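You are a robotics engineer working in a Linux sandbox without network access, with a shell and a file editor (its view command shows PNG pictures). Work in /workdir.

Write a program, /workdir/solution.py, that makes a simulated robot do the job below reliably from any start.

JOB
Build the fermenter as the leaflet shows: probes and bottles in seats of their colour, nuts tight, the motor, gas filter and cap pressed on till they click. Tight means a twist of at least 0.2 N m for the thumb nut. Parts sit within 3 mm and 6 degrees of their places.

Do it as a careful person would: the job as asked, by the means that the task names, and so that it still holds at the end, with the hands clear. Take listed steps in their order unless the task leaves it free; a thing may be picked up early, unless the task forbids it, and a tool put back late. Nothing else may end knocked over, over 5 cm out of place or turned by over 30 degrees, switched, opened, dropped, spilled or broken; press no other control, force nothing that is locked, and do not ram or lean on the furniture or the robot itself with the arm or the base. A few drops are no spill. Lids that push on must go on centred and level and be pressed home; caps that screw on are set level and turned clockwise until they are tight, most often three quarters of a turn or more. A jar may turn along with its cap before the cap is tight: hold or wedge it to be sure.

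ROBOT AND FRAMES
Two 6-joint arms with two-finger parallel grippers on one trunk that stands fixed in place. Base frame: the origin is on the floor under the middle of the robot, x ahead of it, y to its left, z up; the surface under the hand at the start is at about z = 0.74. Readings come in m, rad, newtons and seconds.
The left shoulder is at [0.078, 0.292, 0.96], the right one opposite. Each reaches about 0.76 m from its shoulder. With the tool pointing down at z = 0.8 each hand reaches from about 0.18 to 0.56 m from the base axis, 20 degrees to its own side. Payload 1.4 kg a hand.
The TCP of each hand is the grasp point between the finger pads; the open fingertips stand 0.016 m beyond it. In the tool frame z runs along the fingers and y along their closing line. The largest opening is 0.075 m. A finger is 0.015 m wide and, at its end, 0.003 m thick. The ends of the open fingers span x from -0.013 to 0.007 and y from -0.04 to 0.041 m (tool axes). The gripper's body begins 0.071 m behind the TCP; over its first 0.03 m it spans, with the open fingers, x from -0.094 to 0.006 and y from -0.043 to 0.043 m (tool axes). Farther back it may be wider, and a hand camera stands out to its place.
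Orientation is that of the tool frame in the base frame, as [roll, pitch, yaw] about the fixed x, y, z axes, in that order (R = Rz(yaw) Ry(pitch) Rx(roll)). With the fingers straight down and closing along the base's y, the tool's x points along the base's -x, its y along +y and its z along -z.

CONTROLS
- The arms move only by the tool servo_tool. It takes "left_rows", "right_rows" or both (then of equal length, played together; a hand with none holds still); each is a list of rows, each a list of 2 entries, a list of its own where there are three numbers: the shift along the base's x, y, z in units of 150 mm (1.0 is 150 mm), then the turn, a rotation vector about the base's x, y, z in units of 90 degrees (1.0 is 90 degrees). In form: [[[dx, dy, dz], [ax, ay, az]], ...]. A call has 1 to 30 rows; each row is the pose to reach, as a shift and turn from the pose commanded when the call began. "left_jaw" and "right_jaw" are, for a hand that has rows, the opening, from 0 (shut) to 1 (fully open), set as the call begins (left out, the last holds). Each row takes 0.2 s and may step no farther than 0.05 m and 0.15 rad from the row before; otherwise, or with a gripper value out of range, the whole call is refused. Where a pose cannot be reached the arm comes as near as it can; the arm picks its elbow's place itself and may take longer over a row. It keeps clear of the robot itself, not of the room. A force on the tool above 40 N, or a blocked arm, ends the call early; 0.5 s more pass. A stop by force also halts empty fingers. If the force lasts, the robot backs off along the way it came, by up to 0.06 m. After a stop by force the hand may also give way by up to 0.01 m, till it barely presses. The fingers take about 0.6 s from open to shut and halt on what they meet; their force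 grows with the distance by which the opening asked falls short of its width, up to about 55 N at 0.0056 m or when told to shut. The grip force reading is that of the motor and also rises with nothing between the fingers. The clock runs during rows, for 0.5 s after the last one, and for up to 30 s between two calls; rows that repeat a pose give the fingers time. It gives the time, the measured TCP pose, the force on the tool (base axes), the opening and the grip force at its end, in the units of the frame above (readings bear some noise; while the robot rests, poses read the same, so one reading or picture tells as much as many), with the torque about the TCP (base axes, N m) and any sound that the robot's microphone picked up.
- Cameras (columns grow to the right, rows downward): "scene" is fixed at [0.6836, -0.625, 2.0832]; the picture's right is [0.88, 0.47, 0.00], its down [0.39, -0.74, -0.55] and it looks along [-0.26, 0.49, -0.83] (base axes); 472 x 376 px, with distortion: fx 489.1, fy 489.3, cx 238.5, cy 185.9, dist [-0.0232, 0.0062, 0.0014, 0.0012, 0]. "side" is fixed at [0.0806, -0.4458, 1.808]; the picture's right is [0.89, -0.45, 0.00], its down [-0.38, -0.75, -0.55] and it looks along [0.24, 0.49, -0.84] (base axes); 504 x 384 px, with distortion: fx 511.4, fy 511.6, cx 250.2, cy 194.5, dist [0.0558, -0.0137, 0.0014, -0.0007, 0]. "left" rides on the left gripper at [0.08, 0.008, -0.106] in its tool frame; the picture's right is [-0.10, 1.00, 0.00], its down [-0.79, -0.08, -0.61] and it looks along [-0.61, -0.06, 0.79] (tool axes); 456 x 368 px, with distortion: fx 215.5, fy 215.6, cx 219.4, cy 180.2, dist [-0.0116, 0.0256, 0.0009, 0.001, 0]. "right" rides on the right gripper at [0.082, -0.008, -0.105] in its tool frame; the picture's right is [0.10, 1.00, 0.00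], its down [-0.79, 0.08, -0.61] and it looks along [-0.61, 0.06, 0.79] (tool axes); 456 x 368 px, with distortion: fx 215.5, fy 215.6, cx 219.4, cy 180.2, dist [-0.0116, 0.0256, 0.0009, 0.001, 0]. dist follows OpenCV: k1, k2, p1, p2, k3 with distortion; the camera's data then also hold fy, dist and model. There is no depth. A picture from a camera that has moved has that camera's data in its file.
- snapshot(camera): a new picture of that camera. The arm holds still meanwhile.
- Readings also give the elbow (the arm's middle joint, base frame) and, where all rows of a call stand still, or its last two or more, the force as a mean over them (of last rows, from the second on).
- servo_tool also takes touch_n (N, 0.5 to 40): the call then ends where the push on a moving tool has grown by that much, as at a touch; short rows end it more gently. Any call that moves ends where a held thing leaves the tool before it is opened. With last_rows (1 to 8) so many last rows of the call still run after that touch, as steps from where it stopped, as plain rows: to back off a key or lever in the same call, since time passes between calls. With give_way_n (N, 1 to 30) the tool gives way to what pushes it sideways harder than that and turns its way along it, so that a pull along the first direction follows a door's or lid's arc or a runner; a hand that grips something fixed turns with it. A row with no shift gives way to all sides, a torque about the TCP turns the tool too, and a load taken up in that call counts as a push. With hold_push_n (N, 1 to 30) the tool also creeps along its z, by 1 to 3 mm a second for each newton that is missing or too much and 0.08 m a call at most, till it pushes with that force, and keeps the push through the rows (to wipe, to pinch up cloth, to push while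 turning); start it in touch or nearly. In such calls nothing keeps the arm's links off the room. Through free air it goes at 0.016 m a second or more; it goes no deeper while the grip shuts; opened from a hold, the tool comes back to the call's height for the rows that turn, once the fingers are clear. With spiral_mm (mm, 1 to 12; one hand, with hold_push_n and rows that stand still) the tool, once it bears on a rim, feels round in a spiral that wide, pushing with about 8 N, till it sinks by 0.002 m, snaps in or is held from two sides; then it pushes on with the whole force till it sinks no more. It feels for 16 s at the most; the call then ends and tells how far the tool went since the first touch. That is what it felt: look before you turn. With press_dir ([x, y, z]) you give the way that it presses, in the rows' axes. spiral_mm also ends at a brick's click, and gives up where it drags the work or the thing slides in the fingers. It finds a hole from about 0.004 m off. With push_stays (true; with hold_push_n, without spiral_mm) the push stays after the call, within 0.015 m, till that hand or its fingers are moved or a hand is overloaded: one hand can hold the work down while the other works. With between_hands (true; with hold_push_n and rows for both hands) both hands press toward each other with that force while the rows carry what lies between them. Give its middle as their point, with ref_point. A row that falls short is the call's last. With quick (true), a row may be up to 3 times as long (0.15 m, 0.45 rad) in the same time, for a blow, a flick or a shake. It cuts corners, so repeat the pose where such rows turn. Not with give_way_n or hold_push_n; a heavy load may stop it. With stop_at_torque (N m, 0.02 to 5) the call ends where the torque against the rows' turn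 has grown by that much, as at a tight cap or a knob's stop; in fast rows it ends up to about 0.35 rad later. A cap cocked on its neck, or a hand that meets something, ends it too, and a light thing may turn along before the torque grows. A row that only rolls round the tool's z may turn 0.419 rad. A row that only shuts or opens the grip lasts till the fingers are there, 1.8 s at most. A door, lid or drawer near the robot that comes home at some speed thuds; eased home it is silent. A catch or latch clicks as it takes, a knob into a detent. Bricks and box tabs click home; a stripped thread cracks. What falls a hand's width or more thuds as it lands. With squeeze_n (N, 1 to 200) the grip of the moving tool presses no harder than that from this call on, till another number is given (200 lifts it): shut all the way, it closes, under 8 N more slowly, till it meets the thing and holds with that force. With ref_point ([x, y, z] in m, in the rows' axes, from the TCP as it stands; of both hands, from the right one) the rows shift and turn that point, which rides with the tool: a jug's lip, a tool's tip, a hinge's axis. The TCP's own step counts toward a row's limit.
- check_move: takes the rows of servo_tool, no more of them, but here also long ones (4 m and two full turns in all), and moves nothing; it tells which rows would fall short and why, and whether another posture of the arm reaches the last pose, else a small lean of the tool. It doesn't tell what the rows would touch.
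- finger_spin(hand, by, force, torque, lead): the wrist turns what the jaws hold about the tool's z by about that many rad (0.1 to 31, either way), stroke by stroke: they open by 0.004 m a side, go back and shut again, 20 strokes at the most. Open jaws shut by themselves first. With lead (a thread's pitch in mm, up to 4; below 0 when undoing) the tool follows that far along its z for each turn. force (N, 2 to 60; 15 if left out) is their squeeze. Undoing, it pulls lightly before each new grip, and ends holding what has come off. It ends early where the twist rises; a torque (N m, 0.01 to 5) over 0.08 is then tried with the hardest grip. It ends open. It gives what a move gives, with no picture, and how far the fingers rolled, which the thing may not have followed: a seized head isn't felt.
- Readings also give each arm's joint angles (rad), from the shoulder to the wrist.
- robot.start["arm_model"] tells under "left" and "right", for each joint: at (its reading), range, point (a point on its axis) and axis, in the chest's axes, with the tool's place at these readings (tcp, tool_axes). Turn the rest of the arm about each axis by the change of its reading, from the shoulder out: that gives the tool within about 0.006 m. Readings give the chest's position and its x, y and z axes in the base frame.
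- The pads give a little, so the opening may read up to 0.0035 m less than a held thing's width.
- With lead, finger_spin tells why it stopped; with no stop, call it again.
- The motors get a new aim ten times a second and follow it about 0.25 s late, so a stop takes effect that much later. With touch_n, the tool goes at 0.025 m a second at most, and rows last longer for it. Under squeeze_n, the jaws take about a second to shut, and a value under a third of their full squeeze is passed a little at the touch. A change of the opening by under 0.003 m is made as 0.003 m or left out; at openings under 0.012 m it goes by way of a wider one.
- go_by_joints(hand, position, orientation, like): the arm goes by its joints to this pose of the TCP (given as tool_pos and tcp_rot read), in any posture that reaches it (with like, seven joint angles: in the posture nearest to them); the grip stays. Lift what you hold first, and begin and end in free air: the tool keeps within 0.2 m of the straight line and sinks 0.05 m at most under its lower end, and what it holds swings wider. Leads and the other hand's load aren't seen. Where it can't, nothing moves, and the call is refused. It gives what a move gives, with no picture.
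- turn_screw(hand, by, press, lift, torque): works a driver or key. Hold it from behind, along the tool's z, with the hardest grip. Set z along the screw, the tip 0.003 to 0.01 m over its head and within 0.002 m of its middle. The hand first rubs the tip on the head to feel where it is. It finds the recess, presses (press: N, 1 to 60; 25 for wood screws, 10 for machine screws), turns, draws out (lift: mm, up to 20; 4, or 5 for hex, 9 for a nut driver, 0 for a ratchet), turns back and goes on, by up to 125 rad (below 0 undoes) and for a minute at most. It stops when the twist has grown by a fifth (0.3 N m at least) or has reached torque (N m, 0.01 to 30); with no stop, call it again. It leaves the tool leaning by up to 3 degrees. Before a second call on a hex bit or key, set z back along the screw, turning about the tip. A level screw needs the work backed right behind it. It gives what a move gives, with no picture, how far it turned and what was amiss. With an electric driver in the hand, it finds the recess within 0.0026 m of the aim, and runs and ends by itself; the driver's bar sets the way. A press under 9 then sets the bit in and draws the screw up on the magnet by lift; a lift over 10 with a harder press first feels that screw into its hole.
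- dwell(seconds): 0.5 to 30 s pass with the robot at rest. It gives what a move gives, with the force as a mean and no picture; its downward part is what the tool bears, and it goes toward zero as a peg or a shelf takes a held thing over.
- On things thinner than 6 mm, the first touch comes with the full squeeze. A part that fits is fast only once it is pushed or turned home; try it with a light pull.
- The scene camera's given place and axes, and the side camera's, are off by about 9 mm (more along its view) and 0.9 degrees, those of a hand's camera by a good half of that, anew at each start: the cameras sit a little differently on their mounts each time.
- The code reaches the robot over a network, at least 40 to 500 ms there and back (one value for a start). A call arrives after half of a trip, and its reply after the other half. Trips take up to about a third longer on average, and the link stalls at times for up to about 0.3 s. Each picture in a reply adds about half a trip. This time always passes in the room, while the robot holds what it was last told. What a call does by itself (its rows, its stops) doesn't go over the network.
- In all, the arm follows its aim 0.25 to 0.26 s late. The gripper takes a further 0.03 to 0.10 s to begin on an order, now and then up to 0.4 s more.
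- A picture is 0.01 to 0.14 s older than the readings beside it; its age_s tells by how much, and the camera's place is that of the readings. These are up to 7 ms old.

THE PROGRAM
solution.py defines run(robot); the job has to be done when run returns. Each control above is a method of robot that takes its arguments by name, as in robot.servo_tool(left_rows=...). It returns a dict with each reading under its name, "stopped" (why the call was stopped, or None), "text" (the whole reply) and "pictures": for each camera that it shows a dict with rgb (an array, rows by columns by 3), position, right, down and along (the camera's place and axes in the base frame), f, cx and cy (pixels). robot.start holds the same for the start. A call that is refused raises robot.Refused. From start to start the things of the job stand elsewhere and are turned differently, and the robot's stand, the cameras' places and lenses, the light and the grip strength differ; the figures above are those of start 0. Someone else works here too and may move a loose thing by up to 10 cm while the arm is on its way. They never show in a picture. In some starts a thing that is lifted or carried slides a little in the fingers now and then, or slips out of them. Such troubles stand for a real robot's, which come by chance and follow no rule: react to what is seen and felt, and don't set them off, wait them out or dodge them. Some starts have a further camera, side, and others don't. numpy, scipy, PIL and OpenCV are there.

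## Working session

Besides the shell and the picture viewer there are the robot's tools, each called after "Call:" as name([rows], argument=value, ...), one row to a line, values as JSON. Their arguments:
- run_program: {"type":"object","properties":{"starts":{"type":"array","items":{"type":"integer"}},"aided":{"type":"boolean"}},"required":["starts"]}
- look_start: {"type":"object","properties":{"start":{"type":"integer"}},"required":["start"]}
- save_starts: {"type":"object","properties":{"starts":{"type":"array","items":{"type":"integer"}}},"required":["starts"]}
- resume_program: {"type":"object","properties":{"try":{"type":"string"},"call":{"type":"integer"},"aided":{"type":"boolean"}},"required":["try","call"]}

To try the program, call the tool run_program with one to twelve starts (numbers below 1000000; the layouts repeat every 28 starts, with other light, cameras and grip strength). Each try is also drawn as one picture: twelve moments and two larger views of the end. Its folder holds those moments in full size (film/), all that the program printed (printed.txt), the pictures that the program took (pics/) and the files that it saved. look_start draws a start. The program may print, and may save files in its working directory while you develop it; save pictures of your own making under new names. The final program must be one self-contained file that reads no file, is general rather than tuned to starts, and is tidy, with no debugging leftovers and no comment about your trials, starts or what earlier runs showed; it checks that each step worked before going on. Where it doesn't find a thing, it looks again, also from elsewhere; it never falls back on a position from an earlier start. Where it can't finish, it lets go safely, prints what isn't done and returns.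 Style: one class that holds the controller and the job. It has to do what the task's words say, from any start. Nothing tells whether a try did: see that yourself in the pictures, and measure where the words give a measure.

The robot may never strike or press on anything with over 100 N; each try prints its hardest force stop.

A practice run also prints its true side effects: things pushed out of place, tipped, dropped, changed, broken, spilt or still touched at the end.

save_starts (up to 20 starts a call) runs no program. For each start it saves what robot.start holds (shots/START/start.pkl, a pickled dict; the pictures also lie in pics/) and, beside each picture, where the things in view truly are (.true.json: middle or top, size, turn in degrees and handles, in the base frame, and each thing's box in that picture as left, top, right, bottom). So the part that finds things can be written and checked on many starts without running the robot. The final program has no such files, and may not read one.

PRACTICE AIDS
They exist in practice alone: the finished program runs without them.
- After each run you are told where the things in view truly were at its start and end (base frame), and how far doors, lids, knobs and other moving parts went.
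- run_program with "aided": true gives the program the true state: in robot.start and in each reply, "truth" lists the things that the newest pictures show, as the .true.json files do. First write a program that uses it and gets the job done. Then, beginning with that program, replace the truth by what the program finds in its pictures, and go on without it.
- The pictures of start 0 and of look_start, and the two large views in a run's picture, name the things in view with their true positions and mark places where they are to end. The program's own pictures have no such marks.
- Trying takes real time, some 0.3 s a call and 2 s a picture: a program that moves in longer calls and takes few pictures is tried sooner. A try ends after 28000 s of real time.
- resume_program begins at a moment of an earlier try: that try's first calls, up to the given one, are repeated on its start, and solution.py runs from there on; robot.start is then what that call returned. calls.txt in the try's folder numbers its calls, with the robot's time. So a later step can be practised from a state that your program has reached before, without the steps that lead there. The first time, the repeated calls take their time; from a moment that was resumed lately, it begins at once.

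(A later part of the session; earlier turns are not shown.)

```bash
cd /workdir && cat src/i_job.py
```

```text
    # ------------------------------------------------------------ planning

    def named(self, name):
        return next(thing for thing in self.things if thing.name == name)

    def home_berth(self, thing):
        part = thing.part
        return make_berth(self.named(part.parent), pose(part.seat), part.gates, part.clear, home=True)

    def final_frame(self, thing):
        return self.final_frame(self.named(thing.part.parent)) @ pose(thing.part.seat) if thing.part else frame_of(thing)

    def rack_berths(self, thing):
        taken = [other.local[1, 3] for other in self.parts if other.known and other.parent is self.rack]
        holes = [hole * MM for hole in ([WIDE_HOLE] if thing.name == "stirrer" else RACK_HOLES)]
        gates = [(height, RACK_TOP * MM) for height, _ in thing.part.gates]
        return [make_berth(self.rack, pose((0, hole, RACK_TOP * MM - thing.part.hangs)), gates)
                for hole in holes if all(abs(hole - y) > 20 * MM for y in taken)]

    def table_berths(self, thing, reliefs, attitude=np.eye(4)):
        """Free places on the table: some between the arms and some near the thing."""
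        seats = self.random.uniform((-0.2, -0.6, 0), (0.2, 0.55, 0), (1500, 3))
        spots, radius = apply(frame_of(self.base), seats), length(apply(attitude, thing.shape.skin)[:, :2]).max()
        rim = np.array([(*polar(radius * share, angle), 0) for share in (0.5, 1) for angle in range(0, 360, 30)])
        free = heights_at(reliefs[..., -1], spots[:, None] + rim).max(1) < TABLE_Z + MM
        free &= spots[:, 0] - radius > 0.2
        shared = np.max([length(spots - arm.chain.points[0]) for arm in self.arms], 0)
        berths = []
        for distance, count in ((shared, 10), (length(spots - frame_of(thing)[:3, 3]), 6)):
            for _ in range(count):
                if free.any():
                    seat = seats[np.where(free, distance, np.inf).argmin()]
                    free &= length(seats - seat) > 0.04
                    berths.append(make_berth(self.base, pose(seat, UP * self.random.uniform(1.6, 4.7)) @ attitude))
        return berths

    def handling_costs(self, arm, frames, holds, rise, opening, reliefs):
        """The cost of holding a part at a pose and above it, for each hold and each of some poses."""
        tools = (frames @ holds[:, None]).reshape(-1, 4, 4)
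        costs = np.where((tools[:, 2, 2] < 0.05) & (abs(tools[:, 2, 1]) < 0.45), 0, np.inf)
        for lift in (rise, 0, rise / 2):
            left = np.flatnonzero(np.isfinite(costs))
            if len(left):
                here = self.awkwardness(arm, lifted(tools[left], lift), opening, reliefs)
                costs[left] = np.maximum(costs[left], here)
        return costs.reshape(len(holds), -1)

    def berthing_costs(self, arm, thing, berth, holds, reliefs):
        part = thing.part
        spins, drop = SPINS[:1] if berth.home and part.keyed else SPINS, part.drop * berth.home
        return self.handling_costs(arm, raised(frame_of(berth), drop) @ hinge(UP, spins), holds, berth.rise - drop,
                                   part.width + part.release, reliefs)

    def rise_from_rest(self, thing):
        """How far a thing has to be lifted to come clear of where it rests."""
        if thing.parent is self.rack:
            return thing.part.hangs + 12 * MM
        home = self.home_berth(thing)
        if home.parent.known and length(self.place_in(home, thing)[:2]) < 10 * MM:
            return home.rise
        return 30 * MM

    def takings(self, thing, frame, rise, reliefs, cramped=False):
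        """For each arm and hold, the least cost of taking a thing at a pose, and the turn about it that does so.
        In a cramped place the fingers open less, and may come at a small thing aslant."""
        part = thing.part
        holds, drawbacks = grips(part, is_upright(frame))
        spins = np.arange(0, 360, 360 if part.keyed else 7.5 if cramped else 15)
        rolls = np.arange(-24, 25, 8) if cramped and thing.shape.reach < 30 * MM else [0]
        spins, rolls = np.transpose(list(itertools.product(spins, rolls)))
        turns = hinge(UP, spins * DEG) @ hinge((1, 0, 0), rolls * DEG, UP * part.pinch)
        opening = part.width + (min(part.spare, 9 * MM) if cramped else part.spare)
        costs = np.array([self.handling_costs(arm, frame @ turns, holds, rise, opening, reliefs) for arm in self.arms])
        costs += drawbacks[:, None] + np.square(rolls / 12) + 2 * cramped
        costs += self.whim * (1 + np.cos(3 * spins * DEG + self.random.uniform(0, 2 * np.pi, (2, 1, 1))))
        return Record(holds=holds, costs=costs.min(2), turns=turns[costs.argmin(2)], opening=opening)

    def takings_from_rest(self, thing, reliefs):
        if any(arm.held is thing for arm in self.arms):
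            costs = np.array([[0 if arm.held else np.inf] for arm in self.arms])
            return Record(holds=inverse(thing.local)[None], costs=costs, turns=costs, opening=None)
        place = thing, frame_of(thing), self.rise_from_rest(thing), reliefs
        roomy = self.takings(*place)
        if roomy.costs.min() < DETOUR_COST:
            return roomy
        return min(roomy, self.takings(*place, cramped=True), key=lambda takings: takings.costs.min())

    def best_move(self, thing, takings, berth, reliefs, *further):
        costs = takings.costs.copy()
        for (arm, cost), stop in itertools.product(zip(self.arms, costs), [berth, *further]):
            usable = np.isfinite(cost)
            if usable.any():
                cost[usable] += self.berthing_costs(arm, thing, stop, takings.holds[usable], reliefs).min(1)
        side, hold = np.unravel_index(costs.argmin(), costs.shape)
        return Record(cost=costs.min(), arm=self.arms[side], hold=takings.holds[hold], turn=takings.turns[side, hold],
                      opening=takings.opening, berth=berth)

    def plan(self, thing):
        """The arm, the hold and the berth for a thing's next move: home, or where it can be taken anew."""
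        part, reliefs, home = thing.part, self.reliefs(thing), self.home_berth(thing)
        takings, uprightness = self.takings_from_rest(thing, reliefs), frame_of(thing)[2, 2]
        best, least = self.best_move(thing, takings, home, reliefs), takings.costs.min() + DETOUR_COST + 2
        attitudes = [np.eye(4), *part.lies[:1], resting(thing.shape, -20)]
        for attitude in attitudes[:1 + (uprightness < 0.9) + (uprightness < -0.5)]:
            if best.cost <= least:
                break
            stands = is_upright(attitude)
            holds = grips(part, stands)[0]
            onward = np.array([self.berthing_costs(arm, thing, home, holds, reliefs).min(1) for arm in self.arms])
            if not stands:
                onward = np.minimum(onward, DETOUR_COST * np.where(holds[:, 2, 2] < -0.5, 3, 6))
            berths = self.rack_berths(thing) if part.hangs and stands else self.table_berths(thing, reliefs, attitude)
            for berth in berths:
                if best.cost < least + onward.min():
                    break
                move = self.best_move(thing, takings, berth, reliefs)
                if move.cost < best.cost:
                    anew = self.takings(thing, frame_of(berth), berth.rise, reliefs)
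                    move.cost += DETOUR_COST + (anew.costs + onward).min()
                    best = cheapest([best, move]) or best
        return best

    def plan_ahead(self, thing):
        """A move out of a place where the growing fermenter would keep the hands from a thing, if that pays."""
        later = self.reliefs(thing, self.parts[:self.parts.index(thing)])
        staying = self.takings_from_rest(thing, later).costs.min()
        if staying < 2 * DETOUR_COST:
            return None
        reliefs = self.reliefs(thing)
        takings = self.takings_from_rest(thing, reliefs)
        if not takings.costs.min() + DETOUR_COST < staying:
            return None
        moves = [self.best_move(thing, takings, berth, reliefs) for berth in self.table_berths(thing, reliefs)]
        for move in moves:
            move.cost += self.takings(thing, frame_of(move.berth), move.berth.rise, later).costs.min()
        return cheapest(move for move in moves if move.cost < staying)

    def plan_fishing(self, nut):
        """A move that sets the tip of a probe into the bore of a nut, and the berth to which it then draws the nut."""
        reliefs, frame, ends = self.reliefs(nut), frame_of(nut), []
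        for distance, angle in itertools.product((0.05, 0.08, 0.12, 0.17), range(0, 360, 20)):
            end = pose((*polar(distance, angle), 0)) @ frame
            if heights_at(reliefs[..., 4], np.linspace(frame, end, 20)[3:, :3, 3]).max() < TABLE_Z + MM:
                berth = make_berth(None, pose((*end[:2, 3], TABLE_Z + 6 * MM)))
                ends.append(Record(berth=berth, cost=self.takings(nut, end, RUNG, reliefs).costs.min() + 40 * distance))
        bore = make_berth(None, pose((*frame[:2, 3], TABLE_Z + 6 * MM)), [(0, TABLE_Z + nut.shape.height)])
        bore.parent, bore.local = nut, inverse(frame) @ bore.local
        moves = []
        for probe in (thing for thing in map(self.named, ("yellow probe", "black tube")) if thing.known):
            reliefs = self.reliefs(probe)
            takings = self.takings_from_rest(probe, reliefs)
            for end in sorted(ends, key=lambda end: end.cost)[:6]:
                move = self.best_move(probe, takings, bore, reliefs, end.berth)
                moves.append(Record(probe=probe, move=move, end=end.berth, cost=move.cost + end.cost))
        return cheapest(moves)

    # ------------------------------------------------------------ taking and putting

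    def take(self, thing, move):
        arm, part, rise = move.arm, thing.part, self.rise_from_rest(thing)

        def goal(lift=0.0):
            return lifted(frame_of(thing) @ move.turn @ move.hold, lift)

        def excess(tool):
            return apply(tool - goal(), PINCH)[2]

        def miss(tool):
            return apply(tool - goal(max(excess(tool), 0)), PINCH)[:2]

        over = apply(frame_of(thing), thing.shape.skin)[:, 2].max() - apply(goal(), PINCH)[2] + 14 * MM
        self.travel(arm, goal(over + 22 * MM), move.opening)
        self.look(arm)
        require(not thing.missed, "it is not where it was")
        if move.opening < part.width + 10 * MM:
            self.slide(arm, goal(over + 3 * MM))
            self.look(arm)
            self.steer(arm, miss, 0.7 * MM)
        self.slide(arm, goal(), 7 * MM)
        if abs(excess(frame_of(arm.tool))) > 1.8 * MM:
            self.dip(arm, PINCH, excess(frame_of(arm.tool)))
        require(excess(frame_of(arm.tool)) < 6 * MM, "the fingers met something")
        self.steer(arm, miss, MM)
        if abs(excess(frame_of(arm.tool))) > 2.5 * MM:
            self.dip(arm, PINCH, excess(frame_of(arm.tool)))
        self.set_jaws(arm, 0, SQUEEZE)
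        require(self.is_gripped(arm, thing) and arm.opening < part.width + 3 * MM, "the fingers missed it")
        slip = pose(-PINCH) @ inverse(frame_of(arm.tool)) @ goal() @ pose(PINCH)
        pinch = pose(PINCH + slip[:3, 3] * (1, 0, 1), rotation_vector(slip) * (0, 1, 0))
        local = pinch @ inverse(move.hold @ pose(PINCH))
        rest = make_berth(thing.parent, thing.local @ move.turn)
        self.attach(thing, arm.tool, local, doubt(0.7, 25, move.hold @ pose(PINCH)))
        arm.held, thing.play = thing, doubt((3, 0.5, 3), (30, 90, 30), move.hold @ pose(PINCH))
        self.lift(arm, rest, rise)

    def lift(self, arm, rest, rise):
        """Lifts what was just gripped, with its foot through the rack's hole or out from under the trunk if need
        be. If it catches, it is left where it rests."""
        thing, part = arm.held, arm.held.part
        outward = np.clip(0.18 - apply(frame_of(thing), thing.shape.skin)[:, 0].min(), 0, 0.06)
        clear, entry = pose((outward, 0, rise)) @ frame_of(arm.tool), part.hangs - part.foot - RACK_PLATE * MM
        exits = (self.enter(arm, rest, part.foot, entry, trial, -1) for trial in range(len(TRIALS)))
        if rest.parent is not self.rack or not part.foot or any(exits):
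            self.slide(arm, clear, 15 * MM, free=False)
        if clear[2, 3] - frame_of(arm.tool)[2, 3] > 16 * MM:
            self.lower(arm, rest, 0)
            self.let_go(arm, rest)
            raise RuntimeError("it catches on something")
        self.check_hold(arm)

    def is_gripped(self, arm, thing):
        return arm.opening > max(thing.part.width - 5 * MM, MM)

    def check_hold(self, arm):
        """Sees that a thing is still held and how it sits in the fingers, even if it has slid or swung far."""
        thing = arm.held
        require(self.is_gripped(arm, thing), "it slipped out of the fingers")
        view = self.look(arm)
        if thing.missed:
            slips = self.random.normal(0, (8 * MM, MM, 8 * MM, 0.15, 0.6, 0.15), (80, 6)) * np.c_[0:1:80j]
            holds = [pose(PINCH + slip[:3], slip[3:]) @ pose(-PINCH) @ thing.local for slip in slips]
            others = self.scene(view, thing)
            fits = [fit_shape(view, thing.shape, frame_of(arm.tool) @ hold, thing.play, others) for hold in holds]
            scores = [fit.support * fit.evidence / (fit.evidence + 4) for fit in fits]
            require(scores[0] > 0.17 or max(scores) > 0.45, "it does not show in the fingers as it should")
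            if max(scores) > max(scores[0] + 0.2, 0.45):
                best = np.argmax(scores)
                self.attach(thing, arm.tool, holds[best] @ pose(*fits[best].move.reshape(2, 3)), thing.play / 4)
                self.observe(arm, view, thing)

    def put(self, arm, berth):
        self.bring(arm, berth)
        if berth.gates:
            self.check_hold(arm)
            self.thread(arm, berth, lambda: self.seat(arm, berth))
        else:
            self.look(arm)
            self.seat(arm, berth)
        self.let_go(arm, berth)

    def spin_costs(self, arm, berth):
        """The cost of each spin at which the held part can be set into a berth, with some allowance for its hold."""
        holds = np.array([raised(inverse(arm.held.local), lift) for lift in (0, 3 * MM)])
        costs = self.berthing_costs(arm, arm.held, berth, holds, self.reliefs()).min(0)
        require(np.isfinite(costs.min()), "it can't be put there as it is held")
        return costs

    def bring(self, arm, berth):
        berth.spin, self.clicked = SPINS[self.spin_costs(arm, berth).argmin()], False
        self.travel(arm, self.tool_over(berth, arm.held, berth.rise))

    def thread(self, arm, berth, finish):
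        """Takes the held part through the gates of a berth, the last one again and again till a finish succeeds."""
        for gate in berth.gates:
            entries = (self.enter(arm, berth, *gate, trial) for trial in range(len(TRIALS)))
            require(any(entered and (gate is not berth.gates[-1] or finish()) for entered in entries),
< truncated lines 258-301 >
...ef lower(self, arm, berth, lift):
        """Slides the held part down to a lift over a berth, in stages too short for the soft arm to press hard
        on anything. Returns whether the part kept up."""
        height, stage = self.place_in(berth, arm.held)[2], 14 * MM
        while height > lift:
            height, stage = height - stage if height - stage > lift + 5 * MM else lift, 28 * MM
            goal = self.tool_over(berth, arm.held, height)
            self.slide(arm, goal, 8 * MM, free=False)
            if length(apply(frame_of(arm.tool) - goal, PINCH)) > 9 * MM:
                return False
        return True

    def seat(self, arm, berth):
        """Takes the held part all the way down. Returns whether it got there, and clicked if it should."""
        thing, part = arm.held, arm.held.part
        drop, loose, clicks = (part.drop, part.loose, part.clicks) if berth.home else (0, False, False)
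        if not self.lower(arm, berth, drop or 5 * MM * loose):
            return False
        if loose:
            self.check_hold(arm)
            self.steer(arm, lambda tool: (tool @ thing.local - frame_of(berth))[:2, 3], 0.7 * MM)
            if drop:
                return True
            self.slide(arm, raised(frame_of(arm.tool), -self.place_in(berth, thing)[2]), 2 * MM, free=False)
        self.press(arm, FIRM_PUSH if clicks else LIGHT_PUSH if berth.gates else 1.5)
        allowance = min([6.5 * MM] + [0.42 * entry for _, entry in berth.gates])
        return self.clicked if clicks else self.place_in(berth, thing)[2] < allowance

    def press(self, arm, force):
        """Pushes the held part straight down, harder each time, up to a force or a click. The soft arm has to
        be aimed so far beyond the part that the robot may take it for blocked, which does no harm."""
        for push in np.linspace(0, force, int(force / 9) + 2)[1:]:
            if not self.clicked:
                ways = np.linalg.solve(joint_rates(arm.chain, arm.joints, PINCH).T, (0, 0, -1, 0, 0, 0))
                aim = self.aims_for(arm, arm.joints, np.clip(ways, -1, 1), push)
                with contextlib.suppress(RuntimeError):
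                    self.play(arm, [*np.linspace(arm.aim, aim, 4)[1:], aim])
        self.play(arm, [arm.joints])

    def let_go(self, arm, berth):
        thing, part = arm.held, arm.held.part
        fall = self.place_in(berth, thing)[2] if berth.home and part.drop else 0
        local = inverse(frame_of(berth.parent)) @ raised(frame_of(thing), -fall)
        if not berth.gates:
            local = pose((*local[:2, 3], berth.local[2, 3]), berth.local[:3, :3]) @ hinge(UP, berth.spin)
        self.set_jaws(arm, arm.opening + part.release)
        arm.held, thing.placed = None, berth.home
        thing.play = doubt(3, (30, 30, 30 * part.keyed), pose(UP * part.pinch))
        self.attach(thing, berth.parent, local, thing.play / 4)
        if berth.parent.part:
            self.covariance[berth.parent.slot, berth.parent.slot] += doubt((0.5, 0.5, 0.1), 1)
        self.slide(arm, raised(frame_of(arm.tool), thing.shape.height - part.pinch + 35 * MM), free=False)
        self.look(arm)
        if not berth.home and (not thing.seen or local[2, 2] < -0.1):
            self.lose(thing)

    def stow(self, arm):
        """Puts what a hand holds away, in the rack or else on the table."""
        thing, part, reliefs = arm.held, arm.held.part, self.reliefs()
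        attitudes = [*part.lies, np.eye(4)] if part.hangs else [np.eye(4), *part.lies]
        choices = [self.rack_berths(thing)] if part.hangs and not thing.missed else []
        for berths in choices + [self.table_berths(thing, reliefs, attitude) for attitude in attitudes]:
            takings = self.takings_from_rest(thing, reliefs)
            move = cheapest(self.best_move(thing, takings, berth, reliefs) for berth in berths)
            with contextlib.suppress(RuntimeError):
                if move and self.is_gripped(arm, thing):
                    return self.put(arm, move.berth)
            require(arm.held, f"the hand met something over the {thing.name}")
        raise RuntimeError(f"there is no place for the {thing.name}")

    # ------------------------------------------------------------ the nuts

    def fish(self, nut):
        """Draws a nut that no hand can get at into the open, with the tip of a probe in its bore."""
        fishing = self.plan_fishing(nut)
        require(fishing, "no hand can get at it")
        probe, arm, bore, end = fishing.probe, fishing.move.arm, fishing.move.berth, fishing.end
        self.take(probe, fishing.move)
        self.bring(arm, bore)
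        self.check_hold(arm)
        self.thread(arm, bore, lambda: True)
        self.dip(arm, probe.local[:3, 3], self.place_in(bore, probe)[2])
        end.spin = SPINS[(self.spin_costs(arm, end) + 8 * abs(wrap(SPINS - bore.spin))).argmin()]
        self.slide(arm, self.tool_over(end, probe, 0), 6 * MM, free=False)
        drawn = pose((*self.place_in(bore, probe)[:2], 0)) @ frame_of(nut)
        self.attach(nut, self.base, inverse(frame_of(self.base)) @ drawn, doubt((3, 3, 0.3), 1))
        self.slide(arm, raised(frame_of(arm.tool), bore.rise), free=False)
        self.check_hold(arm)
        self.stow(arm)
        self.lose(nut)

    def plan_stroke(self, nut):
        """The arm, the hold and a long clockwise run of spins by which a nut can be turned."""
        holds, drawbacks = grips(nut.part, True)
        reliefs, strokes, counts = self.reliefs(nut), [], np.arange(1, 13)
        for arm in self.arms:
            for hold, drawback, costs in zip(holds, drawbacks,
                                             self.berthing_costs(arm, nut, self.home_berth(nut), holds, reliefs)):
                for first, spin in enumerate(SPINS):
                    cost = np.maximum.accumulate(np.roll(costs, -first))[counts] + drawback / 2 + 60 / counts
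                    sweep = SPINS[counts[cost.argmin()]]
                    strokes.append(Record(cost=cost.min() + arm.parked, arm=arm, hold=hold, middle=spin + sweep / 2,
                                          sweep=sweep))
        require(cheapest(strokes), "no arm can turn it")
        return cheapest(strokes)

    def turn(self, arm, tools, opening=None, **options):
        """Sets the fingers, if an opening is given, then sweeps quickly through some tool poses."""
        path = self.joints_for(arm, tools)
        aims = self.aims_for(arm, path, np.clip(np.gradient(path, axis=0) / 0.0008, -1, 1))
        pause = [self.aims_for(arm, arm.joints)] * (0 if opening is None else 2)
        self.play(arm, [*pause, *aims, aims[-1], aims[-1]], opening, quick=True, **options)

    def screw(self, nut, turns, pace, squeeze):
        """Turns a nut clockwise stroke by stroke, feeling its twist after each angle of pace. Returns whether it
        became tight: the twist, of which the wrist's friction makes up to 0.1 N m, is high or stays fairly high."""
        stroke, berth = self.plan_stroke(nut), self.home_berth(nut)
        arm, opening = stroke.arm, nut.part.width + 12 * MM
        strokes = int(np.ceil(2 * np.pi * turns / stroke.sweep))
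        first, last = stroke.middle + np.pi * turns / strokes * np.array([1, -1])

        def tools(start, end):
            spins = np.linspace(start, end, int(abs(end - start) / 0.36) + 2)
            return raised(frame_of(berth), self.place_in(berth, nut)[2]) @ hinge(UP, spins) @ stroke.hold

        self.travel(arm, raised(tools(first, last)[0], 30 * MM), opening)
        self.look(arm)
        self.slide(arm, tools(first, last)[0], 7 * MM)
        spin, twists, tight = first, [0], False
        while strokes and not tight:
            if spin == last:
                self.turn(arm, tools(last, first), opening, squeeze_n=200)
                spin = first
            end = spin - pace if spin - last > 1.4 * pace else last
            self.turn(arm, tools(spin, end), 0 if spin == first else None, squeeze_n=squeeze)
            nut.local = raised(nut.local, THREAD_PITCH * (end - spin) / (2 * np.pi))
            twists.append(arm.moment[2])
            tight = twists[-1] > TIGHT_TWIST or sum(twist > SLIPPING_TWIST for twist in twists[-8:]) > 5
            spin, strokes = end, strokes - (end == last)
            pace = 0.18 if twists[-1] > 0.16 and pace < 1 else pace
        self.set_jaws(arm, opening)
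        self.slide(arm, raised(frame_of(arm.tool), 30 * MM), free=False)
        self.covariance[nut.slot, nut.slot] += doubt((0.3, 0.3, 2), 5)
        self.look(arm)
        return tight

    def run_down(self, nut):
        """Runs a nut down till it nearly meets the head, which one tight nut alone would tip."""
        for _ in range(4):
            gap = self.place_in(self.home_berth(nut), nut)[2] + THREAD_LENGTH
            if gap < 2 * MM:
                return
            self.screw(nut, min(gap, THREAD_LENGTH) / THREAD_PITCH - 0.35, np.inf, 15)
        raise RuntimeError("it does not run down its thread")

    def tighten(self, nuts):
        """Tightens the nuts in turn, and once more since each eases the others."""
        for pace, nut in itertools.product((0.45, 0.18), nuts):
            require(self.screw(nut, 3, pace, SQUEEZE), "it does not get tight")

    # ------------------------------------------------------------ the job

    def lose(self, thing):
        self.attach(thing, self.base, inverse(frame_of(self.base)) @ frame_of(thing), 0)
        thing.known = False

    def recover(self, thing, afresh):
        """Gets the hands clear after a mishap and sees whether a thing is still held, still in its place, or lost.
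        One that is held oddly, or is to be taken afresh, is put down."""
        for arm in self.arms:
            if arm.held and not self.is_gripped(arm, arm.held):
                self.lose(arm.held)
                arm.held = None
            if not arm.parked and not arm.held:
                self.withdraw(arm, thing)
            if not arm.parked:
                self.look(arm)
                if thing.known and not thing.seen and not thing.placed and not arm.held:
                    self.lose(thing)
            if arm.held and (afresh or arm.held is not thing or thing.missed):
                self.stow(arm)

    def withdraw(self, arm, thing=None):
        """Opens a hand a little and lifts it off a thing."""
        self.set_jaws(arm, min(arm.opening + 5 * MM, FULL_OPENING))
        rungs = self.ladder(arm, frame_of(arm.tool), arm.opening, self.reliefs(thing))[0]
        self.glide(arm, rungs[:3], 20 * MM, free=False)

    def persist(self, thing, action):
        """Does something to a thing. Whenever it goes wrong, starts over from what the cameras show, a little
        differently each time."""
        for attempt in range(ATTEMPTS):
            self.whim = max(attempt - 1, 0) / 2
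            try:
                if attempt:
                    self.recover(thing, attempt % 2 == 0)
                return action(thing)
            except self.troubles as trouble:
                print(f"{thing.name}: {trouble}")
        raise RuntimeError(f"gave up on the {thing.name}")

    def carry(self, thing, move):
        if not move.arm.held:
            self.take(thing, move)
        self.put(move.arm, move.berth)

    def set_aside(self, thing):
        if not thing.known:
            self.search(thing)
        move = self.plan_ahead(thing)
        if move:
            self.carry(thing, move)
        for arm in self.arms:
            if arm.held:
                self.stow(arm)

    def sits_home(self, thing):
        place = inverse(frame_of(self.home_berth(thing))) @ frame_of(thing)
        return length(apply(place - np.eye(4), thing.shape.centre)) < 4.5 * MM and place[2, 2] > np.cos(5 * DEG)

    def check_seat(self, thing):
        """Sees whether a part that was felt to go home still sits there now that the fingers are off it."""
        view = None
        for _ in range(3):
            if not thing.seen:
                view = self.inspect(thing, view)
        thing.placed = self.sits_home(thing) and not thing.missed
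        if thing.missed:
            self.lose(thing)

    def bring_home(self, thing):
        for _ in range(6):
            if not thing.known:
                self.search(thing)
                thing.placed = self.sits_home(thing) and not thing.part.clicks
            if thing.placed:
                return
            move = self.plan(thing)
            if np.isfinite(move.cost):
                self.carry(thing, move)
            else:
                require(thing.name == "nut" and abs(frame_of(thing)[2, 2]) > 0.9, "no arm can bring it to its place")
                self.fish(thing)
            if thing.placed and not thing.part.clicks and not thing.part.drop:
                self.check_seat(thing)
        require(thing.placed, "it does not sit in its place")

    def fit(self, thing):
        self.bring_home(thing)
        if thing.name == "nut":
            self.run_down(thing)
            nuts = [other for other in self.parts if other.name == "nut"]
            if thing is nuts[-1]:
                self.tighten(nuts)
        thing.done = True

    def prepare(self):
        for arm in self.arms:
            tool = frame_of(arm.tool)
            if tool[2, 3] < 0.98:
                self.slide(arm, raised(tool, 0.99 - tool[2, 3]), 25 * MM)
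        for arm in self.arms:
            self.calibrate(arm)
        self.locate(self.rack)
        self.locate(self.leaflet)
        self.survey(self.things, frame_of(self.base)[:3, 3], (0.33, 0.62), 20)

    def assemble(self):
        for thing in self.parts:
            if thing.name in ("vessel", "head") and not thing.done:
                for other in self.parts[self.parts.index(thing) + 1:]:
                    if other.known and other.parent is self.base:
                        self.persist(other, self.set_aside)
            self.persist(thing, self.fit)

    def retire(self):
        """Puts down whatever is still held and takes both hands clear."""
        for arm in sorted(self.arms, key=lambda arm: not arm.held):
            for _ in range(3):
                with contextlib.suppress(*self.troubles):
                    if arm.held and self.is_gripped(arm, arm.held):
                        self.stow(arm)
            with contextlib.suppress(*self.troubles):
                if arm.held:
                    self.lose(arm.held)
                    arm.held = None
                if not arm.parked:
                    self.withdraw(arm)
                    self.park(arm)

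    def build(self):
        try:
            self.prepare()
            self.assemble()
        except self.troubles as trouble:
            print(f"Stopped: {trouble}")
        self.retire()
        undone = [thing.name for thing in self.parts if not thing.done]
        print("Not done: " + ", ".join(undone) if undone else "The fermenter is built.")


def run(robot):
    Builder(robot).build()
```

```bash
cd /workdir && sed -n 256,303p src/i_job.py; cat src/g_motion.py
```

```text
            entries = (self.enter(arm, berth, *gate, trial) for trial in range(len(TRIALS)))
            require(any(entered and (gate is not berth.gates[-1] or finish()) for entered in entries),
                    "it would not go in")

    def tool_over(self, berth, thing, lift):
        return raised(frame_of(berth), lift) @ hinge(UP, berth.spin) @ inverse(thing.local)

    def place_in(self, berth, thing):
        return (frame_of(thing) - frame_of(berth))[:3, 3]

    def enter(self, arm, berth, height, entry, trial, way=1):
        """Tries to get the held part down (or up) through a narrow place. The wrist aims it, in later trials a
        little aside or for the height at which it was felt to stop. Then the shoulder alone dips it, since the
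        other joints stick exactly where they are."""
        thing = arm.held
        keyed, spot = berth.home and thing.part.keyed, apply(thing.local, UP * height)
        aside, contact = TRIALS[trial] * (1 + self.whim % 1.5), entry + way * berth.felt * (trial % 2)

        def miss(tool):
            place = inverse(frame_of(berth)) @ tool @ thing.local
            sweep = joint_rates(arm.chain, arm.joints, spot)[SHOULDER, :3] @ frame_of(berth)[:3, :3]
            landing = apply(place, UP * height) - sweep * (place[2, 3] - contact) / sweep[2]
            return np.r_[landing[:2] - aside, [0.08 * rotation_vector(place)[2]] * keyed]

        def gap():
            return way * (self.place_in(berth, thing)[2] - entry)

        if not 0 < gap() < 25 * MM:
            self.slide(arm, self.tool_over(berth, thing, entry + way * 11 * MM), free=False)
        if gap() > 7 * MM:
            self.dip(arm, spot, way * (gap() - 5 * MM))
        if trial % 3 < 2 - (trial > 2):
            self.steer(arm, miss, 1.2 * MM, WRIST[:2 + keyed])
            self.check_hold(arm)
        self.steer(arm, miss, thing.part.aim, WRIST[:2 + keyed])
        self.dip(arm, spot, way * (gap() + 7 * MM))
        berth.felt = np.clip(gap() + MM, -4 * MM, 4 * MM)
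        return gap() < -2.5 * MM

    def dip(self, arm, spot, depth):
        """Lowers a point of the tool by the shoulder alone."""
        change = -depth / joint_rates(arm.chain, arm.joints, spot)[SHOULDER, 2] * np.eye(6)[SHOULDER]
        shares = np.r_[np.linspace(0, 1, int(abs(depth) / (4 * MM)) + 2)[1:], 1, 1]
        self.play(arm, self.aims_for(arm, arm.joints, np.sign(change)) + np.outer(shares, change))

    def lower(self, arm, berth, lift):
        """Slides the held part down to a lift over a berth, in stages too short for the soft arm to press hard
        on anything. Returns whether the part kept up."""

    # ------------------------------------------------------------ moving an arm

    def play(self, arm, aims, opening=None, **options):
        """Sends joint aims as rows of tool poses."""
        if arm.calls_in_step is None:
            self.fall_in_step(arm)
        aims = np.clip(aims, arm.chain.low, arm.chain.high)
        aims = even_rows(arm.chain, [arm.aim, *aims], (140 if options.get("quick") else 47) * MM)
        if opening is not None:
            options[arm.name + "_jaw"] = float(np.clip(opening / FULL_OPENING, 0, 1))
        arm.parked = False
        for batch in np.array_split(aims, (len(aims) + 29) // 30):
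            start, tools = forward(arm.chain, arm.aim), forward(arm.chain, batch)
            shifts, turns = tools[:, :3, 3] - start[:3, 3], rotation_vector(tools @ inverse(start))
            options[arm.name + "_rows"] = np.stack([shifts / 0.15, turns / (90 * DEG)], 1).tolist()
            reply = self.robot.servo_tool(**options)
            self.read(reply)
            arm.aim, arm.calls_in_step = batch[-1], arm.calls_in_step + 1
            if reply["stopped"] or any("out of reach" in key for key in reply):
                arm.calls_in_step = None
                require(not reply["stopped"], reply["stopped"])
                break

    def fall_in_step(self, arm):
        """Rows count from the commanded pose, which is never read, so now and then it is set to a known one."""
        arm.aim, arm.calls_in_step = np.clip(self.aims_for(arm, arm.joints), arm.chain.low, arm.chain.high), 0
        tool = forward(arm.chain, arm.aim)
        angles = Rotation.from_matrix(tool[:3, :3]).as_euler("xyz")
        try:
            self.read(self.robot.go_by_joints(hand=arm.name, position=tool[:3, 3].tolist(),
                                              orientation=angles.tolist(), like=np.insert(arm.aim, 2, 0).tolist()))
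        except self.robot.Refused:
            arm.calls_in_step = CALLS_IN_STEP

    def aims_for(self, arm, joints, ways=0.0, push=0.0):
        """Where the soft joints are aimed so as to bear what is held, push down, and slide some ways."""
        weight, middle = 0.0, PINCH
        if arm.held:
            weight, middle = arm.held.part.weight, apply(arm.held.local, UP * arm.held.shape.centre[2])
        strain = (weight - push) * joint_rates(arm.chain, joints, middle)[..., 2] / STIFFNESS
        levers = joint_rates(arm.chain, joints, HAND_MIDDLE)[..., 2]
        lag = (FRICTION_LAG + LAG_PER_LEVER * abs(levers)) * (1 + weight / 25) * np.where(ways > 0, *arm.drag)
        return joints + strain + DROOP_PER_LEVER * levers + ways * lag

    def glide(self, arm, path, stride, opening=None, free=True):
        """Follows a path of joint angles with each aim ahead by its joint's friction, which free moves measure."""
        rows = even_rows(arm.chain, [arm.joints, *path], stride)
        steps = np.diff([arm.joints, *rows], axis=0)
        aims, rest = self.aims_for(arm, rows, np.clip(steps / 0.0008, -1, 1)), self.aims_for(arm, rows[-1])
        self.play(arm, [*aims, aims[-1], aims[-1], rest], opening)
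        if free and len(rows) > 2:
            steady = np.array([(steps[-3:] > 0.004).all(0), (steps[-3:] < -0.004).all(0)])
            short = np.clip((rows[-1] - arm.joints) / (aims[-1] - rest + 1e-9), -0.4, 0.4)
            arm.drag = np.clip(arm.drag + (0.1 if arm.held else 0.3) * short * steady, 0.3, 2)

    def slide(self, arm, goal, stride=10 * MM, opening=None, free=True):
        """Moves the tool straight to a pose."""
        start = frame_of(arm.tool)
        move = inverse(start) @ goal
        shares = np.linspace(0, 1, int(length(move[:3, 3]) / stride) + 2)[1:]
        tools = np.array([start @ pose(share * move[:3, 3], share * rotation_vector(move)) for share in shares])
        self.glide(arm, self.joints_for(arm, tools), 1.2 * stride, opening, free)

    def steer(self, arm, miss, tolerance, joints=WRIST[:2]):
        """Nudges wrist joints, which yield smoothly to short pulses, till a function of the tool pose is near zero."""
        for count in range(8):
            misses = np.array([miss(tool) for tool in self.tools_at(arm, arm.joints + 1e-3 * np.eye(7, 6))])
            if length(misses[6]) < tolerance * (1 + count / 8):
                break
            wanted, before = np.zeros(6), arm.joints
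            wanted[joints] = np.clip(np.linalg.solve((misses[joints] - misses[6]).T, -1e-3 * misses[6]), -0.04, 0.04)
            ways = np.sign(wanted) * (abs(wanted) > min(2 * tolerance, 0.9 * abs(wanted).max()))
            pulse = ways * (abs(wanted) / 0.7 + np.where(ways > 0, *arm.breakaway))
            self.play(arm, self.aims_for(arm, before) + np.outer((1, 1, 0.3), pulse))
            short = np.clip(1.1 * (wanted - arm.joints + before) * ways, -0.005, 0.005)
            arm.breakaway = np.clip(arm.breakaway + short * [ways > 0, ways < 0], 0.001, 0.03)

    def set_jaws(self, arm, opening, squeeze=200):
        """Moves the fingers while the arm rests without strain."""
        self.play(arm, [arm.joints] * (8 if opening == 0 else 4), opening, squeeze_n=squeeze)

    def reliefs(self, without=None, fitted=()):
        """Height maps of what stands on the table, as it is now or once some more parts are fitted."""
        things = [thing for thing in self.things if (thing.known or thing in fitted) and thing is not without
                  and all(thing is not arm.held for arm in self.arms)]
        for thing in things:
            frame = self.final_frame(thing) if thing in fitted else frame_of(thing)
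            if abs((frame - thing.top_frame) * (0.1, 0.1, 0.1, 1)).max() > 0.5 * MM:
                thing.top, thing.top_frame = top_view(thing.shape, frame), frame
        return reliefs_of(thing.top for thing in things)

    def hazard(self, arm, joints, opening, reliefs, passing=False):
        """The cost of how near the arm comes to things, at each of some joint angles."""
        points, shares = hand_points(opening)
        tools, moves = self.tools_at(arm, joints), link_moves(arm.chain, joints)
        cost = crowding(reliefs, scatter(tools, points), 1.0 if passing else shares)
        links = [scatter(arm.stand.local @ move, link) for move, link in zip(moves[ELBOW:], arm.sleeves)]
        cost += crowding(reliefs, np.hstack(links))
        near = np.flatnonzero(tools[:, 0, 3] < 0.33)
        as_read = scatter(moves[-1][near] @ arm.chain.tool, points)
        room = (abs(as_read - TRUNK_MIDDLE) - TRUNK_GUARD).max(2).min(1)
        cost[near] += np.where(room < 0, CROWDING_COST[-1], np.interp(room, (0, 15 * MM), (6, 0)))
        if not passing:
            cost += np.minimum(crowding(reliefs, scatter(tools, SIGHT_LINE)) / 10, 2.5)
        elif arm.held:
            cost += crowding(reliefs, scatter(tools @ arm.held.local, arm.held.shape.skin))
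        return cost

    def awkwardness(self, arm, tools, opening, reliefs, passing=False):
        """The cost of tool poses, for the joints and for what stands near; infinite where one won't do."""
        joints = self.joints_for(arm, tools)
        room = joint_room(arm.chain, joints)
        cost = np.where(room > 0.04, 5 * np.clip(1 - room / 0.25, 0, 1) ** 2, np.inf)
        cost += 4 * (joints[:, 4] - np.pi / 2) ** 2
        for batch in np.array_split(np.flatnonzero(room > 0.04), len(tools) // 300 + 1):
            if len(batch):
                cost[batch] += self.hazard(arm, joints[batch], opening, reliefs, passing)
        return np.where(cost < CROWDING_COST[-1], cost, np.inf)

    def travel(self, arm, goal, opening=None):
        """Takes the tool up, across and down to a pose, with the other arm out of the way."""
        for other in self.arms:
            if other is not arm:
                self.park(other)
        self.cross(arm, goal, opening)
        if length((frame_of(arm.tool) - goal)[:3, 3]) > 30 * MM:
            self.cross(arm, goal, opening)
        require(length((frame_of(arm.tool) - goal)[:3, 3]) < 40 * MM, "the arm fell short")

    def park(self, arm):
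        if not arm.parked:
            side = np.sign(arm.chain.points[0, 1])
            self.cross(arm, pose((0.22, 0.56 * side, 1.04)) @ pointing(side, 0.3))
            arm.parked = True

    def ladder(self, arm, tool, opening, reliefs):
        """Joint angles that lift the tool in steps, with the hazard up to each. The steps go aside from what
        stands close, and lean the tool outward where reach runs short."""
        rungs, hazards = [self.joints_for(arm, tool)], [0]
        while tool[2, 3] < 1.2:
            foot = apply(tool @ arm.held.local, (0, 0, 0)) if arm.held else tool[:3, 3]
            across = unit(np.cross(UP, foot - arm.chain.points[0]))
            tools = RUNGS[:, None] @ hinge(across, -np.arange(0, 20, 2) * DEG, foot) @ tool
            within = joint_room(arm.chain, self.joints_for(arm, tools)) > 0.04
            ways = np.flatnonzero(within.any(1))
            if not len(ways):
                break
            tools = tools[ways, within.argmax(1)[ways]]
            joints = self.joints_for(arm, tools)
            costs = self.hazard(arm, joints, opening, reliefs, True) + np.where(ways, 0.5, 0.02)
            tool = tools[costs.argmin()]
            rungs.append(joints[costs.argmin()])
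            hazards.append(hazards[-1] + costs.min())
        return np.array(rungs), hazards

    def cross(self, arm, goal, opening=None):
        if arm.calls_in_step is None or arm.calls_in_step >= CALLS_IN_STEP:
            self.fall_in_step(arm)
        nearest = self.tools_at(arm, np.clip(self.joints_for(arm, goal), arm.chain.low, arm.chain.high))
        require(length((nearest - goal)[:3, 3]) < 25 * MM, "it is out of reach")
        arm.breakaway = np.full((2, 6), 0.009 + 0.001 * (arm.held.part.weight if arm.held else 0))
        start, reliefs, width = frame_of(arm.tool), self.reliefs(), opening or arm.opening
        (up, climb), (down, descent) = self.ladder(arm, start, width, reliefs), self.ladder(arm, goal, width, reliefs)
        routes = {}
        for height in np.arange(min(start[2, 3], goal[2, 3]), 1.25, RUNG):
            i, j = (int(np.clip(round((height - tool[2, 3]) / RUNG), 0, len(rungs) - 1))
                    for tool, rungs in ((start, up), (goal, down)))
            hazard = self.hazard(arm, even_rows(arm.chain, [up[i], down[j]], 12 * MM), width, reliefs, True)
            routes[i, j] = climb[i] + 5 * hazard.sum() + descent[j]
            if not hazard.any():
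                break
        i, j = min(routes, key=routes.get)
        self.glide(arm, [*up[1:i + 1], *down[j::-1]], 35 * MM, opening)
```

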